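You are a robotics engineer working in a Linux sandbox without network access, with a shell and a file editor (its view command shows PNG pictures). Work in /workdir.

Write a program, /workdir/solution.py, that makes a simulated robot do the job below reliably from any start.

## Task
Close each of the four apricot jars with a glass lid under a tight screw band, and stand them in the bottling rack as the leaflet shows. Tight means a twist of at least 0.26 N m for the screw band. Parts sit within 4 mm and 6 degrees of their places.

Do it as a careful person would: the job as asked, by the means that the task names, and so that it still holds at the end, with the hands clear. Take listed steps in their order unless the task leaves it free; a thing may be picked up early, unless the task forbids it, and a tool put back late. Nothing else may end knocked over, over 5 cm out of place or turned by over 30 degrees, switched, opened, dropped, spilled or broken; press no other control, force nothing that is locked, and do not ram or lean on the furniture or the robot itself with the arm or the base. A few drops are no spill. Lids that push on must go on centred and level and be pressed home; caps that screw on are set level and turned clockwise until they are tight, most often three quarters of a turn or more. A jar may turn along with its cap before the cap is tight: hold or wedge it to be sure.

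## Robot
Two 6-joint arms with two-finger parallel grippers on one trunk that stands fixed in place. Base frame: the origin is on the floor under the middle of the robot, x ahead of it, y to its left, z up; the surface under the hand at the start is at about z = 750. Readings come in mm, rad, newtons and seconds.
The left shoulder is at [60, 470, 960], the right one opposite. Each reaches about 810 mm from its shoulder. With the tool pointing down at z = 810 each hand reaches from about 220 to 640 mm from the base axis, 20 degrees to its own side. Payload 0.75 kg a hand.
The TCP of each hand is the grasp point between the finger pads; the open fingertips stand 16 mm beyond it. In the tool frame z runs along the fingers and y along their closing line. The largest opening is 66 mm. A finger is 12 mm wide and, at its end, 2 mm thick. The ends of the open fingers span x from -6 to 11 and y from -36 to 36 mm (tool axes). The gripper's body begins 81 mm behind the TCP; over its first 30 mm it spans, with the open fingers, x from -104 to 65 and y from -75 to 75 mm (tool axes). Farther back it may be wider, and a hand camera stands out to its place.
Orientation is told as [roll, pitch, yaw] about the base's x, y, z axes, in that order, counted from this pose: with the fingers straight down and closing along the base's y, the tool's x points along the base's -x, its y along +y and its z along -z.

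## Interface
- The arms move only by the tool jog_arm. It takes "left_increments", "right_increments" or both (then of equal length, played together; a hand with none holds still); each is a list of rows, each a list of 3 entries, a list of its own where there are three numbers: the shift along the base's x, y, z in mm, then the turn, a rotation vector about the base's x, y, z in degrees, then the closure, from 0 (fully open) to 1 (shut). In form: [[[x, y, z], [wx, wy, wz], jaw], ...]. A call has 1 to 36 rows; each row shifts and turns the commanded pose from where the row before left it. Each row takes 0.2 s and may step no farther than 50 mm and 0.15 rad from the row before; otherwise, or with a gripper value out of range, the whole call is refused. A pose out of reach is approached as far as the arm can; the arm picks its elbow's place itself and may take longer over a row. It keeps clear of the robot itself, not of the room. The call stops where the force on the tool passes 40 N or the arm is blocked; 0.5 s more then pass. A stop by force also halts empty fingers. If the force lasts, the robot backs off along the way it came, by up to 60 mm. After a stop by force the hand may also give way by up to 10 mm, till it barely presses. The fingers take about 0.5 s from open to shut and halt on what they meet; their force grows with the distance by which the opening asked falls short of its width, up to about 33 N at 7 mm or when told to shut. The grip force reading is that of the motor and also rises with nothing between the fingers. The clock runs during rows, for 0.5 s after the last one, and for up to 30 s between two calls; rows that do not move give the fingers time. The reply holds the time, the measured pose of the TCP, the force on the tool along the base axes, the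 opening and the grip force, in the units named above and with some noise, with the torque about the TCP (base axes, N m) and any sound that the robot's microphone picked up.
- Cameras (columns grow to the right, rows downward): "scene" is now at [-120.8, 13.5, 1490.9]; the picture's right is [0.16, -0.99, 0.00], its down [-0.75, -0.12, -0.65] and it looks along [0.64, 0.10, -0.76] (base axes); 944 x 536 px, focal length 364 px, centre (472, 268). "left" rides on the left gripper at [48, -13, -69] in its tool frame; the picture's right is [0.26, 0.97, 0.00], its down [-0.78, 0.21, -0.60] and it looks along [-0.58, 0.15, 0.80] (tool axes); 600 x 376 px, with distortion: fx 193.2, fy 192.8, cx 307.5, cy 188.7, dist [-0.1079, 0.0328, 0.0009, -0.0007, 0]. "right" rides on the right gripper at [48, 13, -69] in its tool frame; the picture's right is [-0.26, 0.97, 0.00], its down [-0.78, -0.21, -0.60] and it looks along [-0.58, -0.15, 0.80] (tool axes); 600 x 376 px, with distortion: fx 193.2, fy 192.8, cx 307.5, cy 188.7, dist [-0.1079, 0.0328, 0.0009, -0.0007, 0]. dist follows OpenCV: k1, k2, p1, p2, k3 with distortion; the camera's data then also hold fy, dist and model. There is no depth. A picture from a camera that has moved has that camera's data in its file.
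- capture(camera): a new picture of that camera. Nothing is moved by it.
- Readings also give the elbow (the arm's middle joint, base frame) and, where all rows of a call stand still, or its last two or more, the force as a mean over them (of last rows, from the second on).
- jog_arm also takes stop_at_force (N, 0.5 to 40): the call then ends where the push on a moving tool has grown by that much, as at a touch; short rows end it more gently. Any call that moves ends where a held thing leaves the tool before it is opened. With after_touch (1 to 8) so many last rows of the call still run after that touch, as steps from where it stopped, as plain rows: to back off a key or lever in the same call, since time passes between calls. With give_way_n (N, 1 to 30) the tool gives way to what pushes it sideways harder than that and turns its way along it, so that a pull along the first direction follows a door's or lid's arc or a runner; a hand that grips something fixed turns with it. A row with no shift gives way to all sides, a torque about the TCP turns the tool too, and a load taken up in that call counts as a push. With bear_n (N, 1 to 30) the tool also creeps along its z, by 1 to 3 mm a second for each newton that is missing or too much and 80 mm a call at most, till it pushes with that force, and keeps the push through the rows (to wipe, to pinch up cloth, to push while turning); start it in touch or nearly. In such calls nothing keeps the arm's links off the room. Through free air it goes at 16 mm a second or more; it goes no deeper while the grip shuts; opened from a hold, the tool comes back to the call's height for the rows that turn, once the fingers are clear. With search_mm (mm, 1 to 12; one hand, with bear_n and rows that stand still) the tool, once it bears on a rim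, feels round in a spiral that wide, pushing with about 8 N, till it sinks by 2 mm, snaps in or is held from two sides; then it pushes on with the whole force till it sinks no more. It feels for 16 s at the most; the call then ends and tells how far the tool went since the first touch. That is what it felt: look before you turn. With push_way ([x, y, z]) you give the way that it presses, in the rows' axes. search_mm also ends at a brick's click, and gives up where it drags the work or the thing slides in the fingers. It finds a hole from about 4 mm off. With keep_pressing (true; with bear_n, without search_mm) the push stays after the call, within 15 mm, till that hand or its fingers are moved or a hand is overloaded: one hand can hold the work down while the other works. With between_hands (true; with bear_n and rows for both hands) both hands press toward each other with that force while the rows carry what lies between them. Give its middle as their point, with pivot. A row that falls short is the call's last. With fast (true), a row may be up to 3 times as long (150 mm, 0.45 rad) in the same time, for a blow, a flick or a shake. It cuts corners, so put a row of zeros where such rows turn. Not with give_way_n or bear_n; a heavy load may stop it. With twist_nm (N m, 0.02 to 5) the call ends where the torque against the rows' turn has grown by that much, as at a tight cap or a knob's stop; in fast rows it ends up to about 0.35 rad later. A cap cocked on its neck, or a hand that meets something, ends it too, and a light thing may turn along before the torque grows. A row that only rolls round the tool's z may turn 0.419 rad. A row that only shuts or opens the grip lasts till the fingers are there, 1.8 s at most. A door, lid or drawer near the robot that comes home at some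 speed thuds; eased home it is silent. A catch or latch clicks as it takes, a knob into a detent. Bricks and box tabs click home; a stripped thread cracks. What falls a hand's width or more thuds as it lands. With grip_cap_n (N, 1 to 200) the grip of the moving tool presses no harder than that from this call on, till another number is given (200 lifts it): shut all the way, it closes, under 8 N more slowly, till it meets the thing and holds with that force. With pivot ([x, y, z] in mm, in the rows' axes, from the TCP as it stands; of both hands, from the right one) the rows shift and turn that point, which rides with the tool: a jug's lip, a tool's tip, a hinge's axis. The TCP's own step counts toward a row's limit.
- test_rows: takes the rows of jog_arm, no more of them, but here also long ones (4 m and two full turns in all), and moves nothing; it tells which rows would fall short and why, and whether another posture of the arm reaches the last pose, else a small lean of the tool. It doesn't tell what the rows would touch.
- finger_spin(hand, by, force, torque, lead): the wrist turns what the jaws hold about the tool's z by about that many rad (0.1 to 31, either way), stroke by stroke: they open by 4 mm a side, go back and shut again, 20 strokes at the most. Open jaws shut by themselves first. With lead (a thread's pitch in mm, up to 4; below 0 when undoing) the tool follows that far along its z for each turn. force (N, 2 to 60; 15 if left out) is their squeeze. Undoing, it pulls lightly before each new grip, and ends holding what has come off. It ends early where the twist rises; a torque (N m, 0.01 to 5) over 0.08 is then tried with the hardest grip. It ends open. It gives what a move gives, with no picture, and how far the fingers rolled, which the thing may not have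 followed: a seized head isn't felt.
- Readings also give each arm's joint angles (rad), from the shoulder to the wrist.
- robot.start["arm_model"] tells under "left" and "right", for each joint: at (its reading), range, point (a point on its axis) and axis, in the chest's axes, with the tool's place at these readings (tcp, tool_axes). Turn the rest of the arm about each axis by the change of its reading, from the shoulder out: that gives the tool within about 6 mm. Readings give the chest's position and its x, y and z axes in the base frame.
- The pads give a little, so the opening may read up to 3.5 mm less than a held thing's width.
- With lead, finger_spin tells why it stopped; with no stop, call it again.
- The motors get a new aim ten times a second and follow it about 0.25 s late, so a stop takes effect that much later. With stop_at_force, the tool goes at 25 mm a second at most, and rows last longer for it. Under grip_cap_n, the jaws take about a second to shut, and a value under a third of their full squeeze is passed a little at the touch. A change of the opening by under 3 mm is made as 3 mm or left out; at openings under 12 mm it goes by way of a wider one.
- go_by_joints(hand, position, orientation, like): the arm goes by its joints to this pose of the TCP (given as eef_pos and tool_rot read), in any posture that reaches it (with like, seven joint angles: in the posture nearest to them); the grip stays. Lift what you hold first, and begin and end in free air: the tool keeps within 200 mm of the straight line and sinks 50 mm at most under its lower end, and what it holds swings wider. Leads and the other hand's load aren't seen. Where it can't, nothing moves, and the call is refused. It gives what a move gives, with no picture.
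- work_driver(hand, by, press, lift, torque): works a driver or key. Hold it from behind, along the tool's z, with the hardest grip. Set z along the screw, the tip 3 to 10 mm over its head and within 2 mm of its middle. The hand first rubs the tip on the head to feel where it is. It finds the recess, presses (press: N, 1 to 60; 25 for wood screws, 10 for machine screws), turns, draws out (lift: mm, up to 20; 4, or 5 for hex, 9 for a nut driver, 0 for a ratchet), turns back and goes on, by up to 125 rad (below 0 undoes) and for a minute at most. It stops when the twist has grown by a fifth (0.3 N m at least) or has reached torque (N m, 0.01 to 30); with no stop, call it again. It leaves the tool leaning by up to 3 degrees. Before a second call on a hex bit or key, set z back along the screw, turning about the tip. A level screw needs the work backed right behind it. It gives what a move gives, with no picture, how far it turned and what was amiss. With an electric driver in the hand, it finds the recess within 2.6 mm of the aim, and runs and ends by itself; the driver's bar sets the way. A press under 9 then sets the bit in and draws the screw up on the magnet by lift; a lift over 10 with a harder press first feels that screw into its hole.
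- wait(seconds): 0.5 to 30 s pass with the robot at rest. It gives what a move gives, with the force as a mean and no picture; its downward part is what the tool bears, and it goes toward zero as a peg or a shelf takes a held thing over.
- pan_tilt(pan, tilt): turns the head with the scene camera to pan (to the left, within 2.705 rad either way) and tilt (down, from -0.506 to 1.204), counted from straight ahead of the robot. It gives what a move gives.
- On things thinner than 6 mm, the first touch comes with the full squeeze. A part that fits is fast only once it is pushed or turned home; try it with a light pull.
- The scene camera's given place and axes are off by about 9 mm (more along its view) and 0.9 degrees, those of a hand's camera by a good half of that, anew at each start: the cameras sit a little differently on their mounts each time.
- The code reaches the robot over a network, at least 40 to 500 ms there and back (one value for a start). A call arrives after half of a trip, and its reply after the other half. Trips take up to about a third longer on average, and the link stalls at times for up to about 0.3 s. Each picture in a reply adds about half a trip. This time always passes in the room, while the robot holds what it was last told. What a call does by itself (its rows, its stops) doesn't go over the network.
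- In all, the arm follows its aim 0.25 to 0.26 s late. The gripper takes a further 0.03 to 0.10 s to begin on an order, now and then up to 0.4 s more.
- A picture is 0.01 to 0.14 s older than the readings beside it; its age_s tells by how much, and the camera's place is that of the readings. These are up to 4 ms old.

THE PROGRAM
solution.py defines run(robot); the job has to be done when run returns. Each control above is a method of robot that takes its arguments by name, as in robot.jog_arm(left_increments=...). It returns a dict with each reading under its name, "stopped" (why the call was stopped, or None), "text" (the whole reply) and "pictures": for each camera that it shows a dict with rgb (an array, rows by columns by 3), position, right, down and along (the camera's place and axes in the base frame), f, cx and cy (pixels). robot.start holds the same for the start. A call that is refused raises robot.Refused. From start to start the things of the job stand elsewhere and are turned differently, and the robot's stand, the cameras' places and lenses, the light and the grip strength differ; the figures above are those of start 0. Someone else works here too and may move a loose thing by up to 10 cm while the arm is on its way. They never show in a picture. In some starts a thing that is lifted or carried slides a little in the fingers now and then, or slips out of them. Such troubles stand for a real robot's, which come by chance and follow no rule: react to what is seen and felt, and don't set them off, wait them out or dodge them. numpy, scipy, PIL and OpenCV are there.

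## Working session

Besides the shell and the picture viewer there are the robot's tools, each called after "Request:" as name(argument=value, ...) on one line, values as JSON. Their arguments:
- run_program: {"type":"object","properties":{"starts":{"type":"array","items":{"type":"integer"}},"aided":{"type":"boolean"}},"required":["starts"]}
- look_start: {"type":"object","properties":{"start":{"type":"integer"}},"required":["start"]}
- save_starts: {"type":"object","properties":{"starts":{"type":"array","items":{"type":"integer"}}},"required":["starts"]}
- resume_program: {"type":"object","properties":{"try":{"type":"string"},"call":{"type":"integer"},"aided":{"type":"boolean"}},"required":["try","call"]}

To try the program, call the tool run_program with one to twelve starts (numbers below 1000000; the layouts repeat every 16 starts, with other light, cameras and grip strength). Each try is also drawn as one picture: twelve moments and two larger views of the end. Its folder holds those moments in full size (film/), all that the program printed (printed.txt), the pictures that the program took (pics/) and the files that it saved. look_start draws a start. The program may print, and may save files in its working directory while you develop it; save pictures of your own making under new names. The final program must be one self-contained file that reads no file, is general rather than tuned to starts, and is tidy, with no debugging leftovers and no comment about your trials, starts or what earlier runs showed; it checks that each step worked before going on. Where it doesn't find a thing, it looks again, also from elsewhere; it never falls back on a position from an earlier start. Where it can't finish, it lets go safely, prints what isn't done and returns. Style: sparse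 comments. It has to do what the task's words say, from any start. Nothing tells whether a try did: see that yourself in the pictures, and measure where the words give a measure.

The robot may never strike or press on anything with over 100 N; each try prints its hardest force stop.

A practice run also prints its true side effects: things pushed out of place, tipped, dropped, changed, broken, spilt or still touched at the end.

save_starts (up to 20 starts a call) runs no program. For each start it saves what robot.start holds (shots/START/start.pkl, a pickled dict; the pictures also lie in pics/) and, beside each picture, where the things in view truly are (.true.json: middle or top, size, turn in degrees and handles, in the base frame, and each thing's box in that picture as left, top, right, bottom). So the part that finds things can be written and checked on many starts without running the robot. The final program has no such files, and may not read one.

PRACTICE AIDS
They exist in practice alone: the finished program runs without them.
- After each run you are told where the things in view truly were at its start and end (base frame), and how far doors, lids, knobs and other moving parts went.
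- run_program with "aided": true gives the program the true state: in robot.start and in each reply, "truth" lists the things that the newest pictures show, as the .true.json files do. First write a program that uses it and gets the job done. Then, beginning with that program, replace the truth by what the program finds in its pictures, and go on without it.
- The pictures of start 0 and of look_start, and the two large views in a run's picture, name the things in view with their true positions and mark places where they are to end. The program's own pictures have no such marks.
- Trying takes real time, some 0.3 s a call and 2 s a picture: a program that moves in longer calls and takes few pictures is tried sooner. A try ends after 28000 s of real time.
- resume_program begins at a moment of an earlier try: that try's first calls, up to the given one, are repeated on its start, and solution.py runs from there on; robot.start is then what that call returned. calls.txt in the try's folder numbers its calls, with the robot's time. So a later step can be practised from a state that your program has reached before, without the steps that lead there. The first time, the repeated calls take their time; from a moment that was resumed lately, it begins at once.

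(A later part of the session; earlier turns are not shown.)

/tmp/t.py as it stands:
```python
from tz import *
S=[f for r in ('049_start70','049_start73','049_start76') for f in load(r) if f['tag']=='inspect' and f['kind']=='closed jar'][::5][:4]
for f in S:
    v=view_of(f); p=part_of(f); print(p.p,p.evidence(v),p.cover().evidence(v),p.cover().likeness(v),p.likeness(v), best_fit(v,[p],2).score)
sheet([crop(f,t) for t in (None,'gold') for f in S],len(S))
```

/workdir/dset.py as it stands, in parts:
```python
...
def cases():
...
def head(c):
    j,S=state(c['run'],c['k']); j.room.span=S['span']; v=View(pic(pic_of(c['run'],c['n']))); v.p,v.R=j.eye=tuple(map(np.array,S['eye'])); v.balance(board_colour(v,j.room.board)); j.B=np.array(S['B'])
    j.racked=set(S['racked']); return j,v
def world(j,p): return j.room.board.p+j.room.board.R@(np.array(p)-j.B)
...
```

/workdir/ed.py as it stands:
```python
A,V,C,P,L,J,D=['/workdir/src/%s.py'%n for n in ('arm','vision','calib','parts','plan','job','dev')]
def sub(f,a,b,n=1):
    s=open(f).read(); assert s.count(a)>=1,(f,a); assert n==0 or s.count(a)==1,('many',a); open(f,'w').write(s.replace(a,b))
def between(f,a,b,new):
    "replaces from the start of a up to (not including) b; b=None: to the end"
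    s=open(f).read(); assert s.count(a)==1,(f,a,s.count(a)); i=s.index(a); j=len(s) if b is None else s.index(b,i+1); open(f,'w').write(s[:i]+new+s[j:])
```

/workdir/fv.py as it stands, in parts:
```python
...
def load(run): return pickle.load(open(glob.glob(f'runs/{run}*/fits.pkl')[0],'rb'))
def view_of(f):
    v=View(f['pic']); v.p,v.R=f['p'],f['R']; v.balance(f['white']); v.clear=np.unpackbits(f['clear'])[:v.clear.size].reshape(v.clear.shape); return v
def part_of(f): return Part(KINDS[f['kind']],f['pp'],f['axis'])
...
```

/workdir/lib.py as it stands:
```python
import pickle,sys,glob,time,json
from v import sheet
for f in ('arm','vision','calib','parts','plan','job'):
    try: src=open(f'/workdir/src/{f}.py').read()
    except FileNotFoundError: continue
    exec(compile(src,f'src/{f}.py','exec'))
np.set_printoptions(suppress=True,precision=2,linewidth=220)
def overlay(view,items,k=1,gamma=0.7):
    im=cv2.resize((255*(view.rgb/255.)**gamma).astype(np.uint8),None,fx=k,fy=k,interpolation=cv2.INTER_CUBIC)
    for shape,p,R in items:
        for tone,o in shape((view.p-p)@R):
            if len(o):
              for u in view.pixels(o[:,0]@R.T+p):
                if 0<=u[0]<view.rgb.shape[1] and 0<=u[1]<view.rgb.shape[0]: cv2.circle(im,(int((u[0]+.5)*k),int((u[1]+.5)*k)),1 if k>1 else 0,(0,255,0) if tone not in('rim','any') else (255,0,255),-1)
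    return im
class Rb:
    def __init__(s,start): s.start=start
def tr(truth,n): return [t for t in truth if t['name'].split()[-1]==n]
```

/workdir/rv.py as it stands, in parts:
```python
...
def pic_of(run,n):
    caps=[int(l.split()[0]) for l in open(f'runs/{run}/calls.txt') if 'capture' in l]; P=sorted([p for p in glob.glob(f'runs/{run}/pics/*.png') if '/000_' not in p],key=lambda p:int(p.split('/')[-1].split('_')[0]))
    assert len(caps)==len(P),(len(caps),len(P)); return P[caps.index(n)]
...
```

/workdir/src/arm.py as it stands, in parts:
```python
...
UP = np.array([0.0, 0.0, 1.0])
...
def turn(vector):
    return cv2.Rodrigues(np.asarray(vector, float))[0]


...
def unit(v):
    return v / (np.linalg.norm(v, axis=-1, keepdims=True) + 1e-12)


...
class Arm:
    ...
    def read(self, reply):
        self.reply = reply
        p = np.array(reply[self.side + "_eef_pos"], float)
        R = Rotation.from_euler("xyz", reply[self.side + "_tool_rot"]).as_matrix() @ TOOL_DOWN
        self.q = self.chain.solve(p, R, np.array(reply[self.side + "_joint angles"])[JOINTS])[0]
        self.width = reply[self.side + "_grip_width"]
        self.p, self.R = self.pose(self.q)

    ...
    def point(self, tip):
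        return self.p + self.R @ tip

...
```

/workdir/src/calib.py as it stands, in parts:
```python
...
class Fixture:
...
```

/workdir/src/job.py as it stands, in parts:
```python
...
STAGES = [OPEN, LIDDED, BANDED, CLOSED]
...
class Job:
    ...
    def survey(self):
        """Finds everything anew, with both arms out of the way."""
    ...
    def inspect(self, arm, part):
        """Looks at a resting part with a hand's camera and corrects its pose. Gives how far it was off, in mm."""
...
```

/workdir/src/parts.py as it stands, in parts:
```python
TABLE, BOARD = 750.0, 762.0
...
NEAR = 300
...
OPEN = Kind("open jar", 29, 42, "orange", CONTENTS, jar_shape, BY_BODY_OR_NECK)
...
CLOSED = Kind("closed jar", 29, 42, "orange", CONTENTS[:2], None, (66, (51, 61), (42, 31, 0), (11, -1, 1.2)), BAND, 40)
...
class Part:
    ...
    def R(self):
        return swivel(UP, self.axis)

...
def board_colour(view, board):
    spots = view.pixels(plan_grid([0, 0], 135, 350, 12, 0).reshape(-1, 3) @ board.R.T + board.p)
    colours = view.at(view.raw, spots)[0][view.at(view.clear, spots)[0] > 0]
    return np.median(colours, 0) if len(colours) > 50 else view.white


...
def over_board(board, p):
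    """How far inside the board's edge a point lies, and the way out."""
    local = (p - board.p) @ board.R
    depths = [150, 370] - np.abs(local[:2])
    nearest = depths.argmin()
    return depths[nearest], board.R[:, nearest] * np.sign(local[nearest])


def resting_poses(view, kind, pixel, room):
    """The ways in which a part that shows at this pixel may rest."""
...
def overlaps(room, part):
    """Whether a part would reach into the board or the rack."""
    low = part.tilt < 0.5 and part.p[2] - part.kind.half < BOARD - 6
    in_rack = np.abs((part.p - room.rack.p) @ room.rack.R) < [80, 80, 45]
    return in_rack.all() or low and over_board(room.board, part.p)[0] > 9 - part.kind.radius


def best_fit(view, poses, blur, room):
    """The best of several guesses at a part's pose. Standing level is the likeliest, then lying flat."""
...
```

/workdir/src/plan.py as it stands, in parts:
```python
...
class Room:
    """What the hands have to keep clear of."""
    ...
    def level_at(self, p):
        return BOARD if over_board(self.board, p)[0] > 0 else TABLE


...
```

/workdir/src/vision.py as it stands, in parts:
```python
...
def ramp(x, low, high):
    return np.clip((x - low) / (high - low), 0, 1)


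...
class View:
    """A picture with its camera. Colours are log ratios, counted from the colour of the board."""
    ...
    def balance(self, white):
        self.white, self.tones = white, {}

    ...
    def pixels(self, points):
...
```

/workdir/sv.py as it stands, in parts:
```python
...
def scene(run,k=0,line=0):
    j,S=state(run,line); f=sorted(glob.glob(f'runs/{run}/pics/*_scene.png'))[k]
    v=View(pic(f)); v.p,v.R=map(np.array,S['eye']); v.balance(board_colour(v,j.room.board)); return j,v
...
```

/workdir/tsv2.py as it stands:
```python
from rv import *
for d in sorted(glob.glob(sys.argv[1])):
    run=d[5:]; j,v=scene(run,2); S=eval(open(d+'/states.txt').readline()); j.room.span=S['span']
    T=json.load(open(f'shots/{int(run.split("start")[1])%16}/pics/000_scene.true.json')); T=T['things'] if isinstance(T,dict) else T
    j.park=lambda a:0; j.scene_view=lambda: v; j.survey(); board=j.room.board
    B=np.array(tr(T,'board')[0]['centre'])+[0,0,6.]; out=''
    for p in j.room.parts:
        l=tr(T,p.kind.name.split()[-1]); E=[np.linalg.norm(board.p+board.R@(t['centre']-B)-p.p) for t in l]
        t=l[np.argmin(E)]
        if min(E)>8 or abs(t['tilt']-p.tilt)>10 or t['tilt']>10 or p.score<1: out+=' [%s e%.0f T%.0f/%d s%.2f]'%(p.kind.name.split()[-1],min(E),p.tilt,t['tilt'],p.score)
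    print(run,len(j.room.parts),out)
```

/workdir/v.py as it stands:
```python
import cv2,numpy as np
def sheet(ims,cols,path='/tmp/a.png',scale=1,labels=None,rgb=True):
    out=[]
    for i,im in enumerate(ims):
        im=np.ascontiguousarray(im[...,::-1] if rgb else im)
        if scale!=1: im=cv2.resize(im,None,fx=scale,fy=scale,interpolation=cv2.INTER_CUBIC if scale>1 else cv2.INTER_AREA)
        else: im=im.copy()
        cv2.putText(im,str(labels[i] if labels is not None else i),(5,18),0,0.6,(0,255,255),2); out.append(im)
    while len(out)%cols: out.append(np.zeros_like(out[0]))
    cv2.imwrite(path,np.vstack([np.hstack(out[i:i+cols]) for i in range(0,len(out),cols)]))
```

```bash
cd /workdir && cat > e.py <<'EOF'
from ed import *
between(J,'''        if kind is OPEN:
            self.jar = None
''','\n    def hands_off','''        if self.jar and kind is self.jar.kind:
            p = arm.point(arm.held.p)
            self.jar = Part(kind, [*p[:2], self.room.level_at(p) + kind.half]) if kind.cover else None
''')
EOF
python3 e.py; cat rv.py | cut -c1-250; cat fv.py | cut -c1-250; cat t.py | cut -c1-250
```

```text
from sv import *
def pic_of(run,n):
    caps=[int(l.split()[0]) for l in open(f'runs/{run}/calls.txt') if 'capture' in l]; P=sorted([p for p in glob.glob(f'runs/{run}/pics/*.png') if '/000_' not in p],key=lambda p:int(p.split('/')[-1].split('_')[0]))
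    assert len(caps)==len(P),(len(caps),len(P)); return P[caps.index(n)]
def hand_view(run,n,side):
    "the view of a hand's picture taken at call n, with that run's trims"
    lines=[eval(l) for l in open(f'runs/{run}/states.txt')]; k=max([i for i,s in enumerate(lines) if s['n']<=n]); j,S=state(run,k)
    i=int(side=='right'); arm=j.arms[i]; arm.mount=tuple(map(np.array,S['mount'][i])); arm.white=np.array(S['white'][i])
    m=[m for m in pickle.load(open(f'runs/{run}/moves.pkl','rb')) if m['side']==side and m['n']<=n][-1]; arm.q=m['q']; arm.width=m['w']
    f=pic_of(run,n); v=arm.view_of(pic(f)); arm.q=v.q; arm.p,arm.R=arm.pose(v.q)
    return j,arm,v
from lib import *
KINDS={k.name:k for k in (LID,BAND,OPEN,LIDDED,BANDED,CLOSED)}
def load(run): return pickle.load(open(glob.glob(f'runs/{run}*/fits.pkl')[0],'rb'))
def view_of(f):
    v=View(f['pic']); v.p,v.R=f['p'],f['R']; v.balance(f['white']); v.clear=np.unpackbits(f['clear'])[:v.clear.size].reshape(v.clear.shape); return v
def part_of(f): return Part(KINDS[f['kind']],f['pp'],f['axis'])
def show(f,part=None,tone=None):
    v=view_of(f); part=part or part_of(f)
    if tone: v.rgb=np.repeat((255*v.tone(tone)).astype(np.uint8)[...,None],3,2)
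    im=overlay(v,[(part.kind.shape,part.p,part.R)]); im[v.clear==0]=im[v.clear==0]*0.7+np.array([0,0,60]); return im
if __name__=='__main__':
    F=load(sys.argv[1]); ns=list(map(int,sys.argv[2:])); S=[f for f in F if f['n'] in ns]
    sheet([show(f) for f in S],2 if len(S)<5 else 3,labels=['%d %s'%(f['n'],f['tag']) for f in S])
from dset import *
seen=set(); half=int(sys.argv[1])
for i,c in enumerate(cases()):
    L=[x for x in c['jars'] if x[1]>30]
    if not L: continue
    p,tilt=min(L,key=lambda x:np.linalg.norm((x[0]-c['at'])[:2])); key=(c['run'],tuple(p))
    if key in seen: continue
    seen.add(key)
    if len(seen)%2!=half: continue
    j,v=head(c); P=world(j,p); kind=CLOSED if c['n']==819 else c['kind']; room=j.room
    keep_to_table(v,room); grid=plan_grid([room.board.p[0]-40,room.board.p[1]],320,640,4,BOARD); room.cloth=find_cloth(v,grid)
    room.parts=j.in_rack()
    for x in j.in_rack(): x.hide(v)
    for q,t in c['jars']:
        if t<5 and q[2]!=808: x=Part(OPEN,world(j,q)); x.hide(v); room.parts.append(x)
    f=find_parts(v,kind,room,plan_grid(P,60,60,4,BOARD),1,0.3)[0]; room.parts.append(f)
    for k in (BAND,LID): room.parts+=find_parts(v,k,room,grid,4,1.0)
    t=time.time(); st=choose_station(room,j.arms,[f]); g=plan_grasp(room,j.arms,f,st,[]); t1=time.time()-t
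    t=time.time(); bed=None if g else choose_bed(room,j.arms,f)
    if bed: g=plan_grasp(room,j.arms,f,bed.p,[],bed.axis)
    print(c['run'][-3:],c['n'],kind.name[:4],p,tilt,'| e',(f.p-P).round(),'T%.0f az%.0f s%.2f'%(f.tilt,np.degrees(np.arctan2(*f.axis[1::-1])),f.score),'|','bed %s %s'%(bed.p.round(),bed.axis.round(1)) if bed else 'direct' if g else 'NONE',g and '%s c
```

```bash
cd /workdir && cp t.py tfall.py && cat > t.py <<'EOF'
# whole survey on the head views after each drop
from dset import *
seen=set(); half=int(sys.argv[1])
for i,c in enumerate(cases()):
    if i%2!=half: continue
    j,v=head(c); room=j.room; S=[eval(l) for l in open(f"runs/{c['run']}/states.txt")]
    j.park=lambda a:0
    # the survey before
    log=open(f"runs/{c['run']}/log.txt").read().split('\n'); ns=[int(l.split('#')[1].split()[0]) for l in log if ' survey ' in l]
    nb=max(n for n in ns if n<c['n']); vb=View(pic(pic_of(c['run'],nb))); vb.p,vb.R=j.eye; vb.balance(board_colour(vb,room.board))
    kb=max(k for k,s in enumerate(S) if s['n']<=nb); K={k.name:k for k in STAGES}; x=S[kb]['jar']; j.jar=x and Part(K[x[0]],x[1],x[2])
    j.scene_view=lambda: vb; j.survey()
    at=c['at']; j.jar=Part(CLOSED,[*at[:2],room.level_at(at)+42]) if c['kind'] is CLOSED else None
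    j.scene_view=lambda: v; t=time.time(); j.survey(); t=time.time()-t
    out=''
    for q,tl in c['jars']:
        P=world(j,q); J=[p for p in room.parts if p.kind.mass]; f=min(J,key=lambda p:np.linalg.norm(p.p-P)); e=np.linalg.norm(f.p-P)
        if tl>5 or e>8 or f is j.jar or f.tilt>5: out+=' [%s T%d: %s e%.0f T%.0f s%.2f]'%(q,tl,f.kind.name[:4],e,f.tilt,f.score)
    print(c['run'][-3:],c['n'],c['kind'].name[:4],'n%d'%len(J),'t%.0f'%t,out,flush=True)
EOF
(python3 t.py 0 > /tmp/a.txt 2>&1 &  python3 t.py 1 > /tmp/b.txt 2>&1; wait); sort /tmp/a.txt /tmp/b.txt
```

```text
144 289 clos n4 t2  [[320, -20, 778] T90: clos e2 T90 s1.38]
144 453 open n4 t2  [[331, -392, 792] T0: open e18 T90 s1.21]
144 627 open n4 t1  [[331, -392, 792] T0: open e18 T90 s1.18]
145 106 open n4 t1  [[488, -142, 790] T90: open e4 T90 s1.16]
146 259 clos n4 t2  [[556, -89, 804] T0: open e20 T90 s1.03] [[500, 122, 820] T89: clos e3 T87 s1.19]
147 241 clos n4 t2  [[203, -75, 779] T90: clos e222 T0 s0.00] [[475, -70, 804] T0: open e17 T90 s1.20]
147 411 clos n4 t2  [[425, -11, 807] T7: clos e7 T0 s0.00] [[203, -75, 779] T90: open e5 T90 s0.63] [[475, -71, 804] T0: open e18 T90 s1.10]
147 819 open n4 t2  [[321, -178, 778] T90: open e2 T90 s1.15] [[203, -75, 778] T90: open e155 T90 s1.15]
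148 455 clos n4 t2  [[510, 58, 817] T75: clos e4 T80 s1.20] [[560, -334, 789] T73: open e14 T90 s1.12]
150 291 open n4 t1  [[442, -281, 792] T95: open e8 T90 s1.02]
150 522 open n4 t1  [[286, 235, 778] T90: open e8 T90 s0.93]
150 871 clos n4 t1  [[224, -126, 778] T90: clos e1 T90 s1.33]
151 105 open n4 t1  [[502, 268, 804] T0: open e21 T90 s1.23] [[255, -94, 779] T90: open e3 T90 s1.12]
152 786 clos n4 t1  [[228, -84, 778] T90: clos e1 T90 s1.37]
154 278 open n4 t1  [[280, 163, 779] T90: open e2 T90 s1.05]
154 470 clos n4 t1  [[340, 0, 792] T0: clos e2 T0 s0.00]
154 892 clos n4 t1  [[416, -28, 791] T90: clos e2 T90 s1.04]
156 106 open n4 t2  [[295, -138, 779] T90: open e2 T90 s0.99] [[583, 157, 804] T0: open e21 T90 s1.25]
157 277 clos n4 t3  [[397, 486, 778] T90: open e2 T90 s0.98] [[453, -14, 818] T78: clos e2 T76 s0.98]
157 451 clos n4 t3  [[397, 486, 778] T90: open e2 T90 s1.00] [[581, -70, 802] T106: open e16 T90 s0.78] [[457, -20, 816] T50: clos e61 T0 s0.00]
157 622 clos n4 t3  [[397, 486, 778] T90: open e2 T90 s0.97] [[581, -70, 802] T106: open e16 T90 s0.76] [[258, 87, 778] T90: clos e1 T90 s1.39] [[457, -20, 816] T50: open e13 T49 s0.75]
158 103 open n4 t1  [[429, -180, 790] T90: open e2 T90 s1.20] [[525, -170, 804] T0: open e20 T90 s1.13]
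158 303 open n4 t1  [[429, -180, 790] T90: open e1 T90 s1.18]
158 447 clos n4 t2  [[503, 117, 806] T61: clos e3 T59 s1.13] [[429, -180, 790] T90: open e1 T90 s1.17] [[550, 156, 805] T2: open e16 T90 s1.33]
158 656 open n4 t1  [[525, 125, 790] T90: open e32 T53 s0.66] [[332, 133, 779] T90: open e3 T90 s1.11]
```

```bash
cd /workdir && (python3 tsv2.py 'runs/053*' > /tmp/a.txt 2>&1 &  python3 tsv2.py 'runs/054*' > /tmp/b.txt 2>&1; wait); cat /tmp/a.txt /tmp/b.txt; diff <(sed -n '/^def best_fit/,/^def find_parts/p' old/src_h/parts.py) <(sed -n '/^def best_fit/,/^def find_parts/p' src/parts.py)
```

```text
053_start113 12 
053_start114 12  [band e1 T21/18 s1.50]
053_start116 12  [jar e14 T90/73 s1.14] [jar e19 T90/0 s1.24] [jar e22 T90/0 s1.17]
053_start117 12  [jar e22 T90/0 s1.28] [jar e21 T90/0 s1.22] [jar e30 T90/0 s1.08]
053_start118 12  [band e3 T26/20 s1.30]
053_start119 12  [lid e16 T0/30 s1.13]
053_start120 12  [jar e19 T90/0 s1.14] [band e2 T29/24 s1.30]
053_start121 12 
053_start122 11  [lid e6 T45/33 s1.02]
053_start123 11  [jar e19 T90/0 s1.09]
053_start125 12  [jar e19 T90/0 s1.10] [jar e11 T90/90 s0.76]
053_start127 12  [jar e21 T90/0 s1.19] [lid e2 T34/38 s0.91]
054_start144 12  [band e2 T23/19 s1.40]
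054_start145 12 
054_start146 12  [jar e20 T90/0 s1.05] [band e2 T23/18 s1.44]
054_start147 12  [jar e18 T90/0 s1.11]
054_start148 12  [jar e14 T90/73 s1.13]
054_start150 12  [band e3 T24/20 s1.43]
054_start151 12  [jar e21 T90/0 s1.22] [lid e16 T0/30 s1.03]
054_start152 12  [jar e20 T90/0 s1.18] [band e4 T29/24 s1.27]
054_start154 12  [band e24 T0/0 s0.61] [band e13 T0/0 s0.84] [lid e8 T41/33 s0.95]
054_start156 12  [jar e21 T90/0 s1.25] [band e2 T21/19 s1.50]
054_start157 12  [jar e18 T90/0 s1.08] [jar e2 T90/90 s0.98]
054_start158 12  [jar e20 T90/0 s1.21] [jar e1 T0/0 s0.94] [lid e13 T0/37 s0.76]
1,2c1,2
< def best_fit(view, poses, blur, board):
<     """The best of several guesses at a part's pose. Standing level is the likeliest."""
---
> def best_fit(view, poses, blur, room):
>     """The best of several guesses at a part's pose. Standing level is the likeliest, then lying flat."""
4,7c4,14
<         level = part.tilt < 0.5
<         found = part.fitted(view, freedom(15, 0.05, 0.05) if level else freedom(15, 3, 8), blur)
<         found.axis = UP if level else found.axis
<         found.score -= 0.3 * cuts_board(board, found) if level else 0.2 + 0.008 * abs(found.tilt - part.tilt)
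---
>         if part.tilt < 0.5:
>             found = part.fitted(view, freedom(15, 0.05, 0.05), blur)
>             found.axis = UP
>         elif part.flat:
>             found = part.fitted(view, freedom(15, 0.05, 0.05, part.axis), blur)
>             found.axis = unit(found.axis * [1, 1, 0])
>             found.score -= 0.06
>         else:
>             found = part.fitted(view, freedom(15, 3, 8, part.axis), blur)
>             found.score -= 0.2 + 0.008 * abs(found.tilt - part.tilt) + 0.1 * (45 < found.tilt < 65)
>         found.score -= 0.3 * overlaps(room, found)
10,11c17,21
<     poses = sorted(poses, key=lambda part: -part.likeness(view) - (part.tilt < 0.5))
<     found = [max(map(fit, poses[:7]), key=lambda part: part.score)]
---
>     def promise(part):
>         looks = part.likeness(view) + (0.5 * part.cover().likeness(view) if part.kind.cover else 0)
>         return looks + (part.tilt < 0.5) + 0.1 * part.flat - 0.3 * overlaps(room, part)
> 
>     found = [max(map(fit, sorted(poses, key=promise)[-8:]), key=lambda part: part.score)]
17c27
< def find_parts(view, kind, board, grid, most, least_score):
---
> def find_parts(view, kind, room, grid, most, least_score):
```

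```bash
cd /workdir && cat > t.py <<'EOF'
# margin between upright and lying fits for true upright / lying jars
from dset import *
import lib
def both(v,room,P,kind=OPEN):
    pix=v.pixels(P); poses=resting_poses(v,kind,pix,room)
    u=best_fit(v,[p for p in poses if p.tilt<0.5],8,room); l=best_fit(v,[p for p in poses if p.tilt>0.5],8,room)
    ray=unit((l.p-v.p)*[1,1,0]); return u,l,l.axis@ray
rows=[]
if sys.argv[1]=='0':
  for d in sorted(glob.glob('runs/05[34]*')):
    run=d[5:]; j,v=scene(run,2); room=j.room
    T=json.load(open(f'shots/{int(run.split("start")[1])%16}/pics/000_scene.true.json')); T=T['things'] if isinstance(T,dict) else T
    B=np.array(tr(T,'board')[0]['centre'])+[0,0,6.]
    for t in tr(T,'jar'):
        P=room.board.p+room.board.R@(t['centre']-B); u,l,along=both(v,room,P); rows.append((t['tilt'],u.score,l.score,along,l.tilt,np.linalg.norm(l.p-P),*P[:2]))
else:
  seen=set()
  for c in cases():
    j,v=head(c); room=j.room
    for q,tl in c['jars']:
        if tl>30 and (c['run'],tuple(q)) not in seen and (c['kind'] is OPEN):
            seen.add((c['run'],tuple(q))); P=world(j,q); u,l,along=both(v,room,P); rows.append((tl,u.score,l.score,along,l.tilt,np.linalg.norm(l.p-P),*P[:2]))
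np.save('/tmp/m%s.npy'%sys.argv[1],rows)
EOF
(python3 t.py 0 &  python3 t.py 1; wait); python3 -c "
import numpy as np
np.set_printoptions(suppress=True,precision=2,linewidth=200)
a=np.vstack([np.load('/tmp/m0.npy'),np.load('/tmp/m1.npy')])
u=a[a[:,0]<10]; d=u[:,2]-u[:,1]; print(len(u),'upright: l-u pct',np.percentile(d,[0,25,50,75,90,100])); print(u[np.argsort(-d)][:24])
print(a[a[:,0]>10])"
```

```text
92 upright: l-u pct [-0.26 -0.11 -0.05 -0.02  0.02  0.07]
[[   0.      1.11    1.18    0.98   90.     19.96  524.08  147.09]
 [   0.      1.17    1.24    0.99   90.     19.24  469.47  257.21]
 [   0.      1.12    1.18    1.     90.     22.33  703.2  -161.63]
 [   0.      1.09    1.15    0.98   90.     19.16  524.57  147.26]
 [   0.      1.02    1.08   -0.92   67.19    5.76  552.03 -240.23]
 [   0.      1.16    1.21    0.99   90.     21.05  534.94  242.64]
 [   0.      1.06    1.11    0.99   90.     18.35  479.49  252.2 ]
 [   0.      1.07    1.1     0.99   90.     18.5   462.08 -102.56]
 [   0.      1.05    1.08    0.99   90.     19.21  498.87  257.22]
 [   0.      1.06    1.08    0.99   90.     18.17  462.14 -102.44]
 [   0.      1.2     1.22    0.98   90.     21.03  501.28  264.27]
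 [   0.      1.03    1.05    1.     90.     20.1   554.81  -85.31]
 [   0.      1.19    1.21    0.99   90.     20.06  521.87 -175.5 ]
 [   0.      1.27    1.28    0.99   90.     21.45  668.94  242.78]
 [   0.      1.23    1.24    0.99   90.     21.01  585.53  162.  ]
 [   0.      1.18    1.19    0.99   90.     21.17  602.19 -186.7 ]
 [   0.      1.09    1.09    0.99   90.     23.37  503.49 -229.88]
 [   0.      1.3     1.3     1.     90.     19.13  468.67  256.54]
 [   0.      1.01    1.      1.     90.     22.41  658.1   -63.5 ]
 [   0.      1.23    1.21    1.     90.     19.66  449.65 -195.1 ]
 [   0.      1.07    1.06    0.99   90.     18.98  517.93  -74.03]
 [   0.      0.94    0.92    1.     90.     24.69  693.47 -125.52]
 [   0.      1.09    1.07    0.99   90.     25.02  504.11 -229.71]
 [   0.      1.05    1.03    1.     90.     24.2   665.24 -147.35]]
[[  73.      1.07    1.18    0.74   90.     13.65  559.81 -338.51]
 [  90.      0.48    0.99    0.74   90.      2.43  394.71  487.64]
 [  73.      1.01    1.16    0.73   90.     13.77  559.06 -339.17]
 [  90.      0.44    0.98    0.76   90.      2.39  394.68  487.75]
 [  90.      0.69    1.16   -0.09   90.      4.24  491.86 -138.06]
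 [  90.      0.78    1.15   -0.19   90.      1.71  324.99 -175.62]
 [  90.      0.47    0.44    0.21   90.      1.78  207.11  -72.48]
 [  95.      0.62    1.02    0.41   90.      7.96  440.63 -282.72]
 [  90.      0.85    0.93   -0.53   90.      8.29  286.29  233.78]
 [  90.      0.73    1.08   -0.6    90.      3.14  251.68  -95.94]
 [  90.      0.66    1.05   -0.94   90.      2.36  283.86  163.92]
 [  90.      0.82    1.     -0.6    90.      2.    299.59 -135.01]
 [  90.      1.07    1.16   -1.     90.      1.6   425.75 -184.36]
 [  90.      0.56    0.86    0.95   90.      5.9   525.35  119.48]
 [  90.      0.93    1.11   -0.98   90.      3.36  332.46  129.76]]
```

```bash
cd /workdir && cat > e.py <<'EOF'
from ed import *
sub(P,'''        found.score -= 0.3 * overlaps(room, found)
        return found
''','''        # From afar, an open jar that lies along the line of sight looks much like one that stands.
        ray = found.p - view.p
        if part.kind is OPEN and np.linalg.norm(ray) > NEAR:
            found.score -= 0.16 * ramp(abs(found.axis @ unit(ray * [1, 1, 0])), 0.78, 0.9)
        found.score -= 0.3 * overlaps(room, found)
        return found
''')
EOF
python3 e.py; (python3 tsv2.py 'runs/053*' > /tmp/a.txt 2>&1 &  python3 tsv2.py 'runs/054*' > /tmp/b.txt 2>&1; wait); cat /tmp/a.txt /tmp/b.txt; mv src src_new; cp -r old/src_h src; (python3 tsv2.py 'runs/053*' > /tmp/a.txt 2>&1 &  python3 tsv2.py 'runs/054*' > /tmp/b.txt 2>&1; wait); rm -r src; mv src_new src; echo OLD; cat /tmp/a.txt /tmp/b.txt
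```

```text
053_start113 12 
053_start114 12  [band e1 T21/18 s1.50]
053_start116 12  [jar e14 T90/73 s1.14]
053_start117 12 
053_start118 12  [band e3 T26/20 s1.30]
053_start119 12  [lid e16 T0/30 s1.13]
053_start120 12  [band e2 T29/24 s1.30]
053_start121 12 
053_start122 11  [lid e6 T45/33 s1.02]
053_start123 11 
053_start125 12  [jar e11 T90/90 s0.76]
053_start127 12  [lid e2 T34/38 s0.91]
054_start144 12  [band e2 T23/19 s1.40]
054_start145 12 
054_start146 12  [band e2 T23/18 s1.44]
054_start147 12 
054_start148 12  [jar e14 T90/73 s1.13]
054_start150 12  [band e3 T24/20 s1.43]
054_start151 12  [lid e16 T0/30 s1.03]
054_start152 12  [band e4 T29/24 s1.27]
054_start154 12  [band e24 T0/0 s0.61] [band e13 T0/0 s0.84] [lid e8 T41/33 s0.95]
054_start156 12  [band e2 T21/19 s1.50]
054_start157 12  [jar e2 T90/90 s0.98]
054_start158 12  [jar e1 T0/0 s0.94] [lid e13 T0/37 s0.76]
OLD
053_start113 12 
053_start114 12  [band e1 T21/18 s1.50]
053_start116 12  [jar e13 T0/73 s1.03]
053_start117 12 
053_start118 12  [band e3 T26/20 s1.30]
053_start119 12  [lid e16 T0/30 s1.13]
053_start120 12  [band e2 T28/24 s1.29]
053_start121 12 
053_start122 11  [lid e6 T45/33 s1.01]
053_start123 11 
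053_start125 12  [jar e15 T82/90 s0.70]
053_start127 12  [lid e2 T34/38 s0.91]
054_start144 12  [band e2 T23/19 s1.40]
054_start145 12 
054_start146 12  [band e2 T23/18 s1.44]
054_start147 12 
054_start148 12  [jar e1 T76/73 s1.05]
054_start150 12  [band e3 T24/20 s1.43]
054_start151 12  [lid e16 T0/30 s1.03]
054_start152 12  [band e5 T29/24 s1.26]
054_start154 12  [band e24 T0/0 s0.61] [band e13 T0/0 s0.84] [lid e8 T42/33 s0.92]
054_start156 12  [band e2 T21/19 s1.50]
054_start157 12  [jar e3 T84/90 s0.79]
054_start158 12  [jar e1 T0/0 s0.94] [lid e13 T0/37 s0.76]
```

```bash
cd /workdir && cat > tin.py <<'EOF'
# inspect on stored hand views of jars
from fv import *
import os
mode=sys.argv[1]; half=int(sys.argv[2]); k=0
class FA:
    held=None
    def look(s): return s.v
for d in sorted(glob.glob('runs/05[234]*')):
    if not os.path.exists(d+'/states.txt'): continue
    S=[eval(l) for l in open(d+'/states.txt')]
    if S[0]['B'] is None: continue
    for f in pickle.load(open(d+'/fits.pkl','rb')):
        if f['tag'] not in('inspect','failed') or f['kind'] not in('open jar','closed jar'): continue
        s=[x for x in S if x['n']<=f['n']][-1]; room=Room(*[Fixture(sh,x[0],np.array(x[1])) for sh,x in zip((board_shape,rack_shape),s['fx'])]); room.span=s['span']
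        J=[(room.board.p+room.board.R@(np.array(t['centre'])-s['B']),t) for t in tr(f['truth'],'jar')]
        if not J: continue
        P,t=min(J,key=lambda x:np.linalg.norm(x[0]-f['pp']))
        if (t['tilt']>30)!=(mode=='lying') or np.linalg.norm(P-f['pp'])>60: continue
        k+=1
        if k%2!=half or mode!='lying' and k%8>1: continue
        j=Job.__new__(Job); j.room=room; room.parts=[Part(OPEN,p) for p,x in J if x is not t and x['tilt']<10]; out=''
        old=part_of(f); rng=np.random.default_rng(k)
        if mode=='lying':
            ax=unit(old.axis*[1,1,0]+1e-6); z=(BOARD if over_board(room.board,old.p)[0]>-15 else TABLE)+29
            starts=[Part(old.kind,old.p,old.axis),Part(old.kind,[*(old.p[:2]+rng.normal(0,3,2)),z],turn(UP*0.15)@ax),Part(old.kind,[*old.p[:2],z+13])]
        else: starts=[Part(old.kind,old.p+[*rng.normal(0,3,2),0]),Part(old.kind,old.p+[-12,0,-13],[1,0,0])]
        for part in starts:
            a=FA(); a.v=view_of(f); a.v.clear[:]=a.v.clear
            try: j.inspect(a,part); out+=' | e%2.0f dz%3.0f T%3.0f az%4.0f s%.2f'%(np.linalg.norm(part.p-P),(part.p-P)[2],part.tilt,np.degrees(np.arctan2(*part.axis[1::-1])),part.score)
            except Trouble: out+=' | lost                      '
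        print(d[-3:],'%4d'%f['n'],f['kind'][0],'T%3d'%t['tilt'],'old e%2.0f T%3.0f az%4.0f'%(np.linalg.norm(old.p-P),old.tilt,np.degrees(np.arctan2(*old.axis[1::-1]))),out,flush=True)
EOF
(python3 tin.py lying 0 > /tmp/a.txt 2>&1 &  python3 tin.py lying 1 > /tmp/b.txt 2>&1; wait); sort /tmp/a.txt /tmp/b.txt | head -90
```

```text
                         ~~~~^^^^^^^^^^^^^^^^^^^^
                         ~~~~^^^^^^^^^^^^^^^^^^^^
    for f in pickle.load(open(d+'/fits.pkl','rb')):
    for f in pickle.load(open(d+'/fits.pkl','rb')):
  File "/workdir/tin.py", line 12, in <module>
  File "/workdir/tin.py", line 12, in <module>
100  467 o T 73 old e 4 T 73 az -94  | e 4 dz -0 T 73 az -93 s1.25 | e 4 dz -0 T 73 az -94 s1.25 | e 4 dz -0 T 73 az -93 s1.25
100  470 o T 73 old e 6 T 74 az -94  | e 6 dz -0 T 74 az -94 s1.29 | e 6 dz -0 T 74 az -94 s1.28 | e 6 dz -0 T 74 az -94 s1.29
100  472 o T 73 old e 6 T 74 az -94  | e 6 dz  0 T 74 az -94 s1.25 | e 5 dz  3 T 78 az -95 s1.15 | e 5 dz  3 T 78 az -95 s1.15
FileNotFoundError: [Errno 2] No such file or directory: 'runs/052_start81/fits.pkl'
FileNotFoundError: [Errno 2] No such file or directory: 'runs/052_start81/fits.pkl'
Traceback (most recent call last):
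Traceback (most recent call last):
```

```bash
cd /workdir && sed -i "s#if not os.path.exists(d+'/states.txt'): continue#if not os.path.exists(d+'/states.txt') or not os.path.exists(d+'/fits.pkl'): continue#" tin.py; (python3 tin.py lying 0 > /tmp/a.txt 2>&1 &  python3 tin.py lying 1 > /tmp/b.txt 2>&1; wait); sort /tmp/a.txt /tmp/b.txt | head -90
```

```text
100  467 o T 73 old e 4 T 73 az -94  | e 4 dz -0 T 73 az -93 s1.25 | e 4 dz -0 T 73 az -94 s1.25 | e 4 dz -0 T 73 az -93 s1.25
100  470 o T 73 old e 6 T 74 az -94  | e 6 dz -0 T 74 az -94 s1.29 | e 6 dz -0 T 74 az -94 s1.28 | e 6 dz -0 T 74 az -94 s1.29
100  472 o T 73 old e 6 T 74 az -94  | e 6 dz  0 T 74 az -94 s1.25 | e 5 dz  3 T 78 az -95 s1.15 | e 5 dz  3 T 78 az -95 s1.15
116  496 o T 73 old e 4 T 73 az -94  | e 4 dz -0 T 73 az -94 s1.29 | e 4 dz -0 T 73 az -94 s1.29 | e 4 dz -0 T 73 az -94 s1.29
116  499 o T 73 old e 7 T 75 az -92  | e 7 dz  6 T 75 az -92 s1.14 | e 6 dz  0 T 74 az -94 s1.24 | e 7 dz  6 T 75 az -94 s1.12
116  501 o T 73 old e 6 T 75 az -92  | e 6 dz  5 T 77 az -93 s1.12 | e 6 dz  5 T 77 az -95 s1.13 | e 6 dz  5 T 77 az -95 s1.13
116  520 o T 88 old e 4 T 85 az -90  | e 4 dz -0 T 85 az -90 s1.26 | e 5 dz -2 T 90 az -90 s1.32 | e 4 dz -2 T 90 az -90 s1.32
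116  526 o T 88 old e 6 T 86 az -90  | e 6 dz -1 T 86 az -90 s1.31 | e 5 dz -2 T 90 az -90 s1.37 | e 5 dz -2 T 90 az -90 s1.37
116  528 o T 88 old e 6 T 86 az -90  | e 6 dz -1 T 86 az -90 s1.29 | e 6 dz -2 T 90 az -90 s1.30 | e 6 dz -2 T 90 az -90 s1.30
125  639 o T 90 old e 4 T 88 az  90  | e 3 dz -3 T 88 az  88 s1.19 | e 2 dz  1 T 90 az  88 s1.14 | e 2 dz  1 T 90 az  88 s1.14
125  642 o T 90 old e 3 T 88 az  89  | e 3 dz  1 T 90 az  89 s1.04 | e 3 dz  1 T 90 az  88 s1.03 | e 3 dz  1 T 90 az  89 s1.04
125  644 o T 90 old e 3 T 89 az  89  | lost                       | e 1 dz  1 T 90 az  86 s0.70 | lost                      
144  300 o T 90 old e10 T 77 az-178  | e 3 dz  1 T 90 az 179 s1.16 | e 3 dz  1 T 90 az 180 s1.14 | e 3 dz  1 T 90 az 179 s1.16
144  303 o T 90 old e20 T 97 az   0  | e19 dz -4 T 96 az   1 s0.79 | e12 dz  1 T 90 az   3 s0.82 | e12 dz  1 T 90 az   1 s0.81
144  320 o T 90 old e 5 T 89 az-180  | e11 dz  1 T 90 az   1 s1.06 | e 2 dz  1 T 90 az-180 s1.06 | e11 dz  1 T 90 az   1 s1.06
144  323 o T 90 old e13 T 84 az   0  | e13 dz  1 T 90 az  -0 s0.85 | e14 dz  1 T 90 az  -1 s0.85 | e13 dz  1 T 90 az  -0 s0.85
144  326 o T 90 old e 1 T 85 az-179  | e10 dz  1 T 90 az   0 s1.04 | e10 dz  1 T 90 az   0 s1.04 | e10 dz  1 T 90 az   0 s1.04
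144  329 o T 90 old e24 T 95 az  -0  | e16 dz  1 T 90 az  -2 s0.82 | e15 dz  1 T 90 az   1 s0.79 | e16 dz  1 T 90 az  -2 s0.82
144  346 o T 90 old e 4 T 88 az-180  | e 2 dz  1 T 90 az 180 s1.11 | e 2 dz  1 T 90 az 180 s1.12 | e 2 dz  1 T 90 az 180 s1.11
144  349 o T 90 old e20 T 89 az   0  | e19 dz  1 T 90 az   1 s0.91 | e19 dz  1 T 90 az   1 s0.92 | e19 dz  1 T 90 az   1 s0.91
144  352 o T 90 old e10 T 94 az-180  | e 3 dz  1 T 90 az-176 s1.03 | e 3 dz  1 T 90 az-176 s1.03 | e 3 dz  1 T 90 az-176 s1.03
144  355 o T 90 old e24 T 96 az  -0  | e20 dz  1 T 90 az   1 s0.87 | e14 dz  1 T 90 az  -1 s0.82 | e20 dz  1 T 90 az   1 s0.87
144  372 o T 90 old e 4 T 78 az-176  | e 2 dz  1 T 90 az-179 s1.04 | e 2 dz  1 T 90 az-179 s1.05 | e 2 dz  1 T 90 az-179 s1.04
144  375 o T 90 old e10 T 75 az   3  | e18 dz  1 T 90 az   3 s0.87 | e17 dz  1 T 90 az   3 s0.83 | e18 dz  1 T 90 az   3 s0.87
144  378 o T 90 old e 6 T 82 az-178  | e 2 dz  1 T 90 az 180 s1.10 | e 2 dz  1 T 90 az 179 s1.09 | e 2 dz  1 T 90 az 180 s1.10
144  381 o T 90 old e 6 T 82 az-178  | e12 dz  1 T 90 az   3 s0.79 | e12 dz  1 T 90 az   2 s0.79 | e12 dz  1 T 90 az   3 s0.79
144  399 o T 90 old e 5 T 90 az-180  | e 5 dz  5 T 90 az-178 s1.11 | e 2 dz  1 T 90 az-178 s0.95 | e 2 dz  1 T 90 az-178 s0.97
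144  402 o T 90 old e12 T 91 az-180  | e 8 dz  1 T 90 az   2 s1.14 | e 8 dz  1 T 90 az   2 s1.13 | e 8 dz  1 T 90 az   2 s1.14
144  404 o T 90 old e11 T 90 az-180  | e 8 dz  1 T 90 az   1 s1.14 | e 8 dz  1 T 90 az   1 s1.14 | e 8 dz  1 T 90 az   1 s1.14
145  111 o T 90 old e12 T 68 az-113  | e12 dz 11 T 66 az-114 s1.06 | e 2 dz  1 T 90 az-100 s1.01 | e15 dz  1 T 90 az  69 s0.98
145  117 o T 90 old e 2 T 63 az  69  | e 2 dz  1 T 90 az-109 s1.31 | e 2 dz  1 T 90 az-109 s1.30 | e 2 dz  1 T 90 az-109 s1.31
145  120 o T 90 old e 5 T 75 az-108  | e 1 dz  1 T 90 az-109 s1.35 | e 5 dz  1 T 90 az-109 s1.20 | e 1 dz  1 T 90 az-109 s1.35
145  124 o T 90 old e 6 T 76 az-116  | e 3 dz  1 T 90 az-111 s1.29 | e 2 dz  1 T 90 az-111 s1.29 | e 3 dz  1 T 90 az-111 s1.29
145  127 o T 90 old e 9 T 72 az-113  | e 2 dz  1 T 90 az-111 s1.25 | e 2 dz  1 T 90 az-109 s1.26 | e 2 dz  1 T 90 az-111 s1.25
145  129 o T 90 old e 4 T 85 az-111  | e 2 dz -0 T 89 az-109 s1.28 | e 2 dz  1 T 90 az-109 s1.29 | e 2 dz  1 T 90 az-109 s1.32
145  141 o T 90 old e 2 T 85 az-109  | e 2 dz  1 T 85 az-109 s1.21 | e 1 dz  1 T 90 az-109 s1.41 | e 4 dz  1 T 90 az-109 s1.19
145  151 o T 90 old e 1 T 85 az-109  | e 1 dz  0 T 86 az-109 s1.23 | e 1 dz  1 T 90 az-109 s1.41 | e 1 dz  1 T 90 az-109 s1.41
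145  161 o T 90 old e 1 T 85 az-109  | e 1 dz  1 T 85 az-109 s1.22 | e 1 dz  1 T 90 az-109 s1.39 | e 1 dz  1 T 90 az-109 s1.39
145  171 o T 90 old e 2 T 85 az-109  | e 2 dz  1 T 85 az-109 s1.22 | e 1 dz  1 T 90 az-109 s1.40 | e 1 dz  1 T 90 az-109 s1.40
145  181 o T 90 old e 1 T 85 az-109  | e 1 dz  0 T 85 az-109 s1.23 | e 1 dz  1 T 90 az-109 s1.41 | e 1 dz  1 T 90 az-109 s1.41
146  262 c T 89 old e41 T 98 az  90  | e 3 dz  2 T 90 az 100 s1.37 | e 3 dz  2 T 90 az 100 s1.37 | e 3 dz  2 T 90 az 100 s1.37
146  264 o T 89 old e16 T 73 az -90  | e 9 dz  2 T 88 az -81 s1.05 | e 9 dz  2 T 88 az -81 s1.05 | e 9 dz  2 T 88 az -81 s1.05
146  270 o T 89 old e17 T 66 az -86  | e10 dz  0 T 84 az -80 s1.03 | e 1 dz  0 T 78 az  98 s1.05 | e10 dz  0 T 84 az -80 s1.03
146  272 o T 89 old e10 T 73 az -85  | e 2 dz  2 T 87 az 100 s1.34 | e 2 dz  2 T 87 az 100 s1.34 | e 2 dz  2 T 87 az 100 s1.34
146  276 o T 89 old e 1 T 87 az  99  | e 0 dz  0 T 86 az 101 s1.24 | e15 dz  5 T 64 az -89 s0.91 | e15 dz  5 T 64 az -89 s0.91
146  279 o T 89 old e20 T 98 az -81  | e24 dz -2 T100 az -79 s0.86 | e24 dz -1 T100 az -78 s0.87 | e24 dz -1 T100 az -78 s0.87
146  289 o T 89 old e 8 T 91 az -79  | e 1 dz  0 T 86 az 101 s1.08 | e 1 dz  0 T 86 az 101 s1.09 | e 1 dz  0 T 86 az 101 s1.08
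146  300 o T 89 old e 5 T 82 az 103  | e 4 dz -4 T 90 az 101 s1.19 | e 1 dz  0 T 85 az 102 s1.15 | e 4 dz -4 T 90 az 101 s1.19
146  306 o T 89 old e22 T100 az -78  | e26 dz -3 T103 az -79 s0.98 | e14 dz  1 T 71 az 103 s0.84 | e14 dz  1 T 71 az 103 s0.84
146  316 o T 89 old e 1 T 86 az 101  | e 1 dz  0 T 85 az 101 s1.12 | e 1 dz  1 T 85 az 101 s1.14 | e 1 dz  0 T 85 az 101 s1.11
146  322 o T 89 old e 2 T 87 az 100  | e 2 dz -1 T 87 az 100 s1.06 | e 2 dz -2 T 87 az 100 s1.06 | e 2 dz -1 T 87 az 100 s1.06
146  324 o T 89 old e 1 T 87 az 100  | e 1 dz -0 T 87 az 100 s0.97 | e 2 dz  1 T 85 az 100 s0.94 | e 1 dz -0 T 87 az 100 s0.95
146  350 o T 90 old e19 T  0 az   0  | e 8 dz -0 T 90 az -67 s0.73 | e 8 dz -0 T 90 az -67 s0.73 | e 8 dz -0 T 90 az -67 s0.73
146  361 o T 90 old e15 T  0 az   0  | e 2 dz  0 T 90 az 114 s1.12 | e 2 dz  0 T 90 az 114 s1.13 | e 2 dz  0 T 90 az 114 s1.12
146  383 o T 90 old e14 T 63 az -62  | e 3 dz -0 T 90 az 113 s1.16 | e 2 dz -0 T 90 az 110 s1.20 | e 3 dz -0 T 90 az 113 s1.16
146  386 o T 90 old e12 T 78 az 116  | e 2 dz -1 T 83 az 110 s1.17 | e 4 dz  0 T 90 az 117 s1.14 | e 2 dz -1 T 83 az 110 s1.17
146  389 o T 90 old e13 T 80 az -69  | e20 dz -0 T 90 az -71 s1.17 | e 3 dz -0 T 90 az 110 s1.13 | e20 dz -0 T 90 az -71 s1.17
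146  405 o T 90 old e 6 T 86 az 110  | lost                       | lost                       | lost                      
146  411 o T 90 old e24 T 64 az 118  | lost                       | lost                       | lost                      
146  420 o T 90 old e23 T 66 az 121  | lost                       | lost                       | lost                      
146  429 o T 90 old e23 T 65 az 120  | lost                       | lost                       | lost                      
146  438 o T 90 old e24 T 64 az 118  | lost                       | lost                       | lost                      
146  447 o T 90 old e24 T 65 az 120  | lost                       | lost                       | lost                      
146  456 o T 90 old e18 T  0 az   0  | lost                       | lost                       | lost                      
146  465 o T 90 old e25 T 64 az 117  | lost                       | lost                       | lost                      
147  525 o T101 old e 6 T 74 az  -4  | e 8 dz -7 T 90 az  -2 s0.93 | e 8 dz -7 T 90 az   1 s0.89 | e 8 dz -7 T 90 az  -2 s0.93
147  528 o T101 old e 8 T 77 az  -3  | e 8 dz -1 T 77 az  -3 s0.95 | e 8 dz -7 T 90 az-178 s0.94 | e10 dz -7 T 90 az 146 s0.79
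147  530 o T101 old e 8 T 76 az  -3  | e 8 dz  0 T 77 az  -3 s0.90 | e 8 dz -7 T 90 az   3 s0.84 | e 9 dz -7 T 90 az 153 s0.78
148  458 c T 75 old e29 T  0 az   0  | e 3 dz  0 T 78 az  88 s1.24 | e 3 dz  0 T 78 az  88 s1.23 | e 3 dz  0 T 78 az  88 s1.24
148  460 o T 75 old e18 T 84 az  91  | e10 dz -2 T 98 az -96 s0.82 | e13 dz -1 T 85 az  87 s0.80 | e10 dz -2 T 98 az -96 s0.82
148  471 o T 75 old e16 T 79 az  89  | e 6 dz -3 T 74 az  92 s0.85 | e 4 dz -1 T 73 az  92 s0.85 | e 4 dz -1 T 73 az  92 s0.85
148  477 o T 75 old e16 T 79 az  89  | lost                       | lost                       | lost                      
148  487 o T 75 old e22 T 73 az -92  | e 4 dz -0 T 72 az  92 s0.85 | e 2 dz  1 T 83 az  83 s0.94 | e 4 dz -0 T 72 az  92 s0.85
148  493 o T 75 old e31 T 92 az  -0  | lost                       | e28 dz-26 T 90 az   6 s0.71 | lost                      
148  502 o T 75 old e23 T 68 az -92  | e11 dz  0 T 83 az  83 s0.87 | e14 dz -4 T 98 az -92 s0.83 | e11 dz  0 T 83 az  83 s0.87
148  508 o T 75 old e20 T 74 az  -0  | e13 dz -1 T 43 az-126 s0.75 | e14 dz  0 T 43 az-125 s0.73 | e13 dz -1 T 43 az-126 s0.75
148  517 o T 75 old e24 T 81 az  87  | e 7 dz  4 T 93 az -96 s0.81 | e20 dz -9 T  0 az   0 s0.75 | e 7 dz  4 T 93 az -96 s0.81
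148  528 o T 75 old e 8 T 76 az  92  | e 5 dz -2 T 73 az  93 s0.80 | e15 dz -5 T 72 az -98 s0.79 | e 5 dz -2 T 73 az  93 s0.80
148  534 o T 75 old e30 T 82 az   1  | lost                       | lost                       | lost                      
150  296 o T 95 old e 3 T102 az -91  | e 3 dz -3 T101 az -91 s1.24 | e 2 dz -1 T 90 az -95 s1.42 | e 2 dz -1 T 90 az -95 s1.42
150  302 o T 95 old e 2 T 95 az -94  | e 2 dz -2 T 96 az -95 s1.27 | e 2 dz -1 T 90 az -95 s1.25 | e 2 dz -1 T 90 az -95 s1.24
150  304 o T 95 old e 2 T 96 az -95  | e 2 dz -1 T 90 az -94 s1.24 | e 2 dz -1 T 90 az -94 s1.23 | e 2 dz -1 T 90 az -94 s1.24
150  527 o T 90 old e 5 T 96 az -30  | e 1 dz  1 T 90 az -31 s1.35 | e 1 dz  1 T 90 az -31 s1.35 | e 1 dz  1 T 90 az -31 s1.35
150  533 o T 90 old e 2 T 91 az -30  | e 2 dz -2 T 90 az -32 s1.45 | e 1 dz  1 T 90 az -31 s1.27 | e 1 dz  1 T 90 az -31 s1.26
150  535 o T 90 old e 1 T 90 az -30  | e 1 dz -1 T 90 az -31 s1.40 | e 1 dz  1 T 90 az -31 s1.16 | e 1 dz  1 T 90 az -31 s1.15
150  882 o T 90 old e17 T  0 az   0  | e 2 dz  1 T 90 az 120 s0.84 | e 2 dz  1 T 90 az 120 s0.83 | e 2 dz  1 T 90 az 120 s0.84
150  891 o T 90 old e17 T  0 az   0  | e 7 dz  1 T 90 az -55 s0.89 | e 7 dz  1 T 90 az -55 s0.89 | e 7 dz  1 T 90 az -55 s0.89
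150  900 o T 90 old e17 T  0 az   0  | e 1 dz  1 T 90 az 120 s0.84 | e 7 dz  1 T 90 az -55 s0.88 | e 1 dz  1 T 90 az 120 s0.84
150  909 o T 90 old e14 T 87 az 120  | e 7 dz  1 T 90 az -55 s0.96 | e 7 dz  1 T 90 az -55 s0.96 | e 7 dz  1 T 90 az -55 s0.96
150  918 o T 90 old e18 T  0 az   0  | e 7 dz  1 T 90 az -55 s0.90 | e 7 dz  1 T 90 az -55 s0.90 | e 7 dz  1 T 90 az -55 s0.90
```

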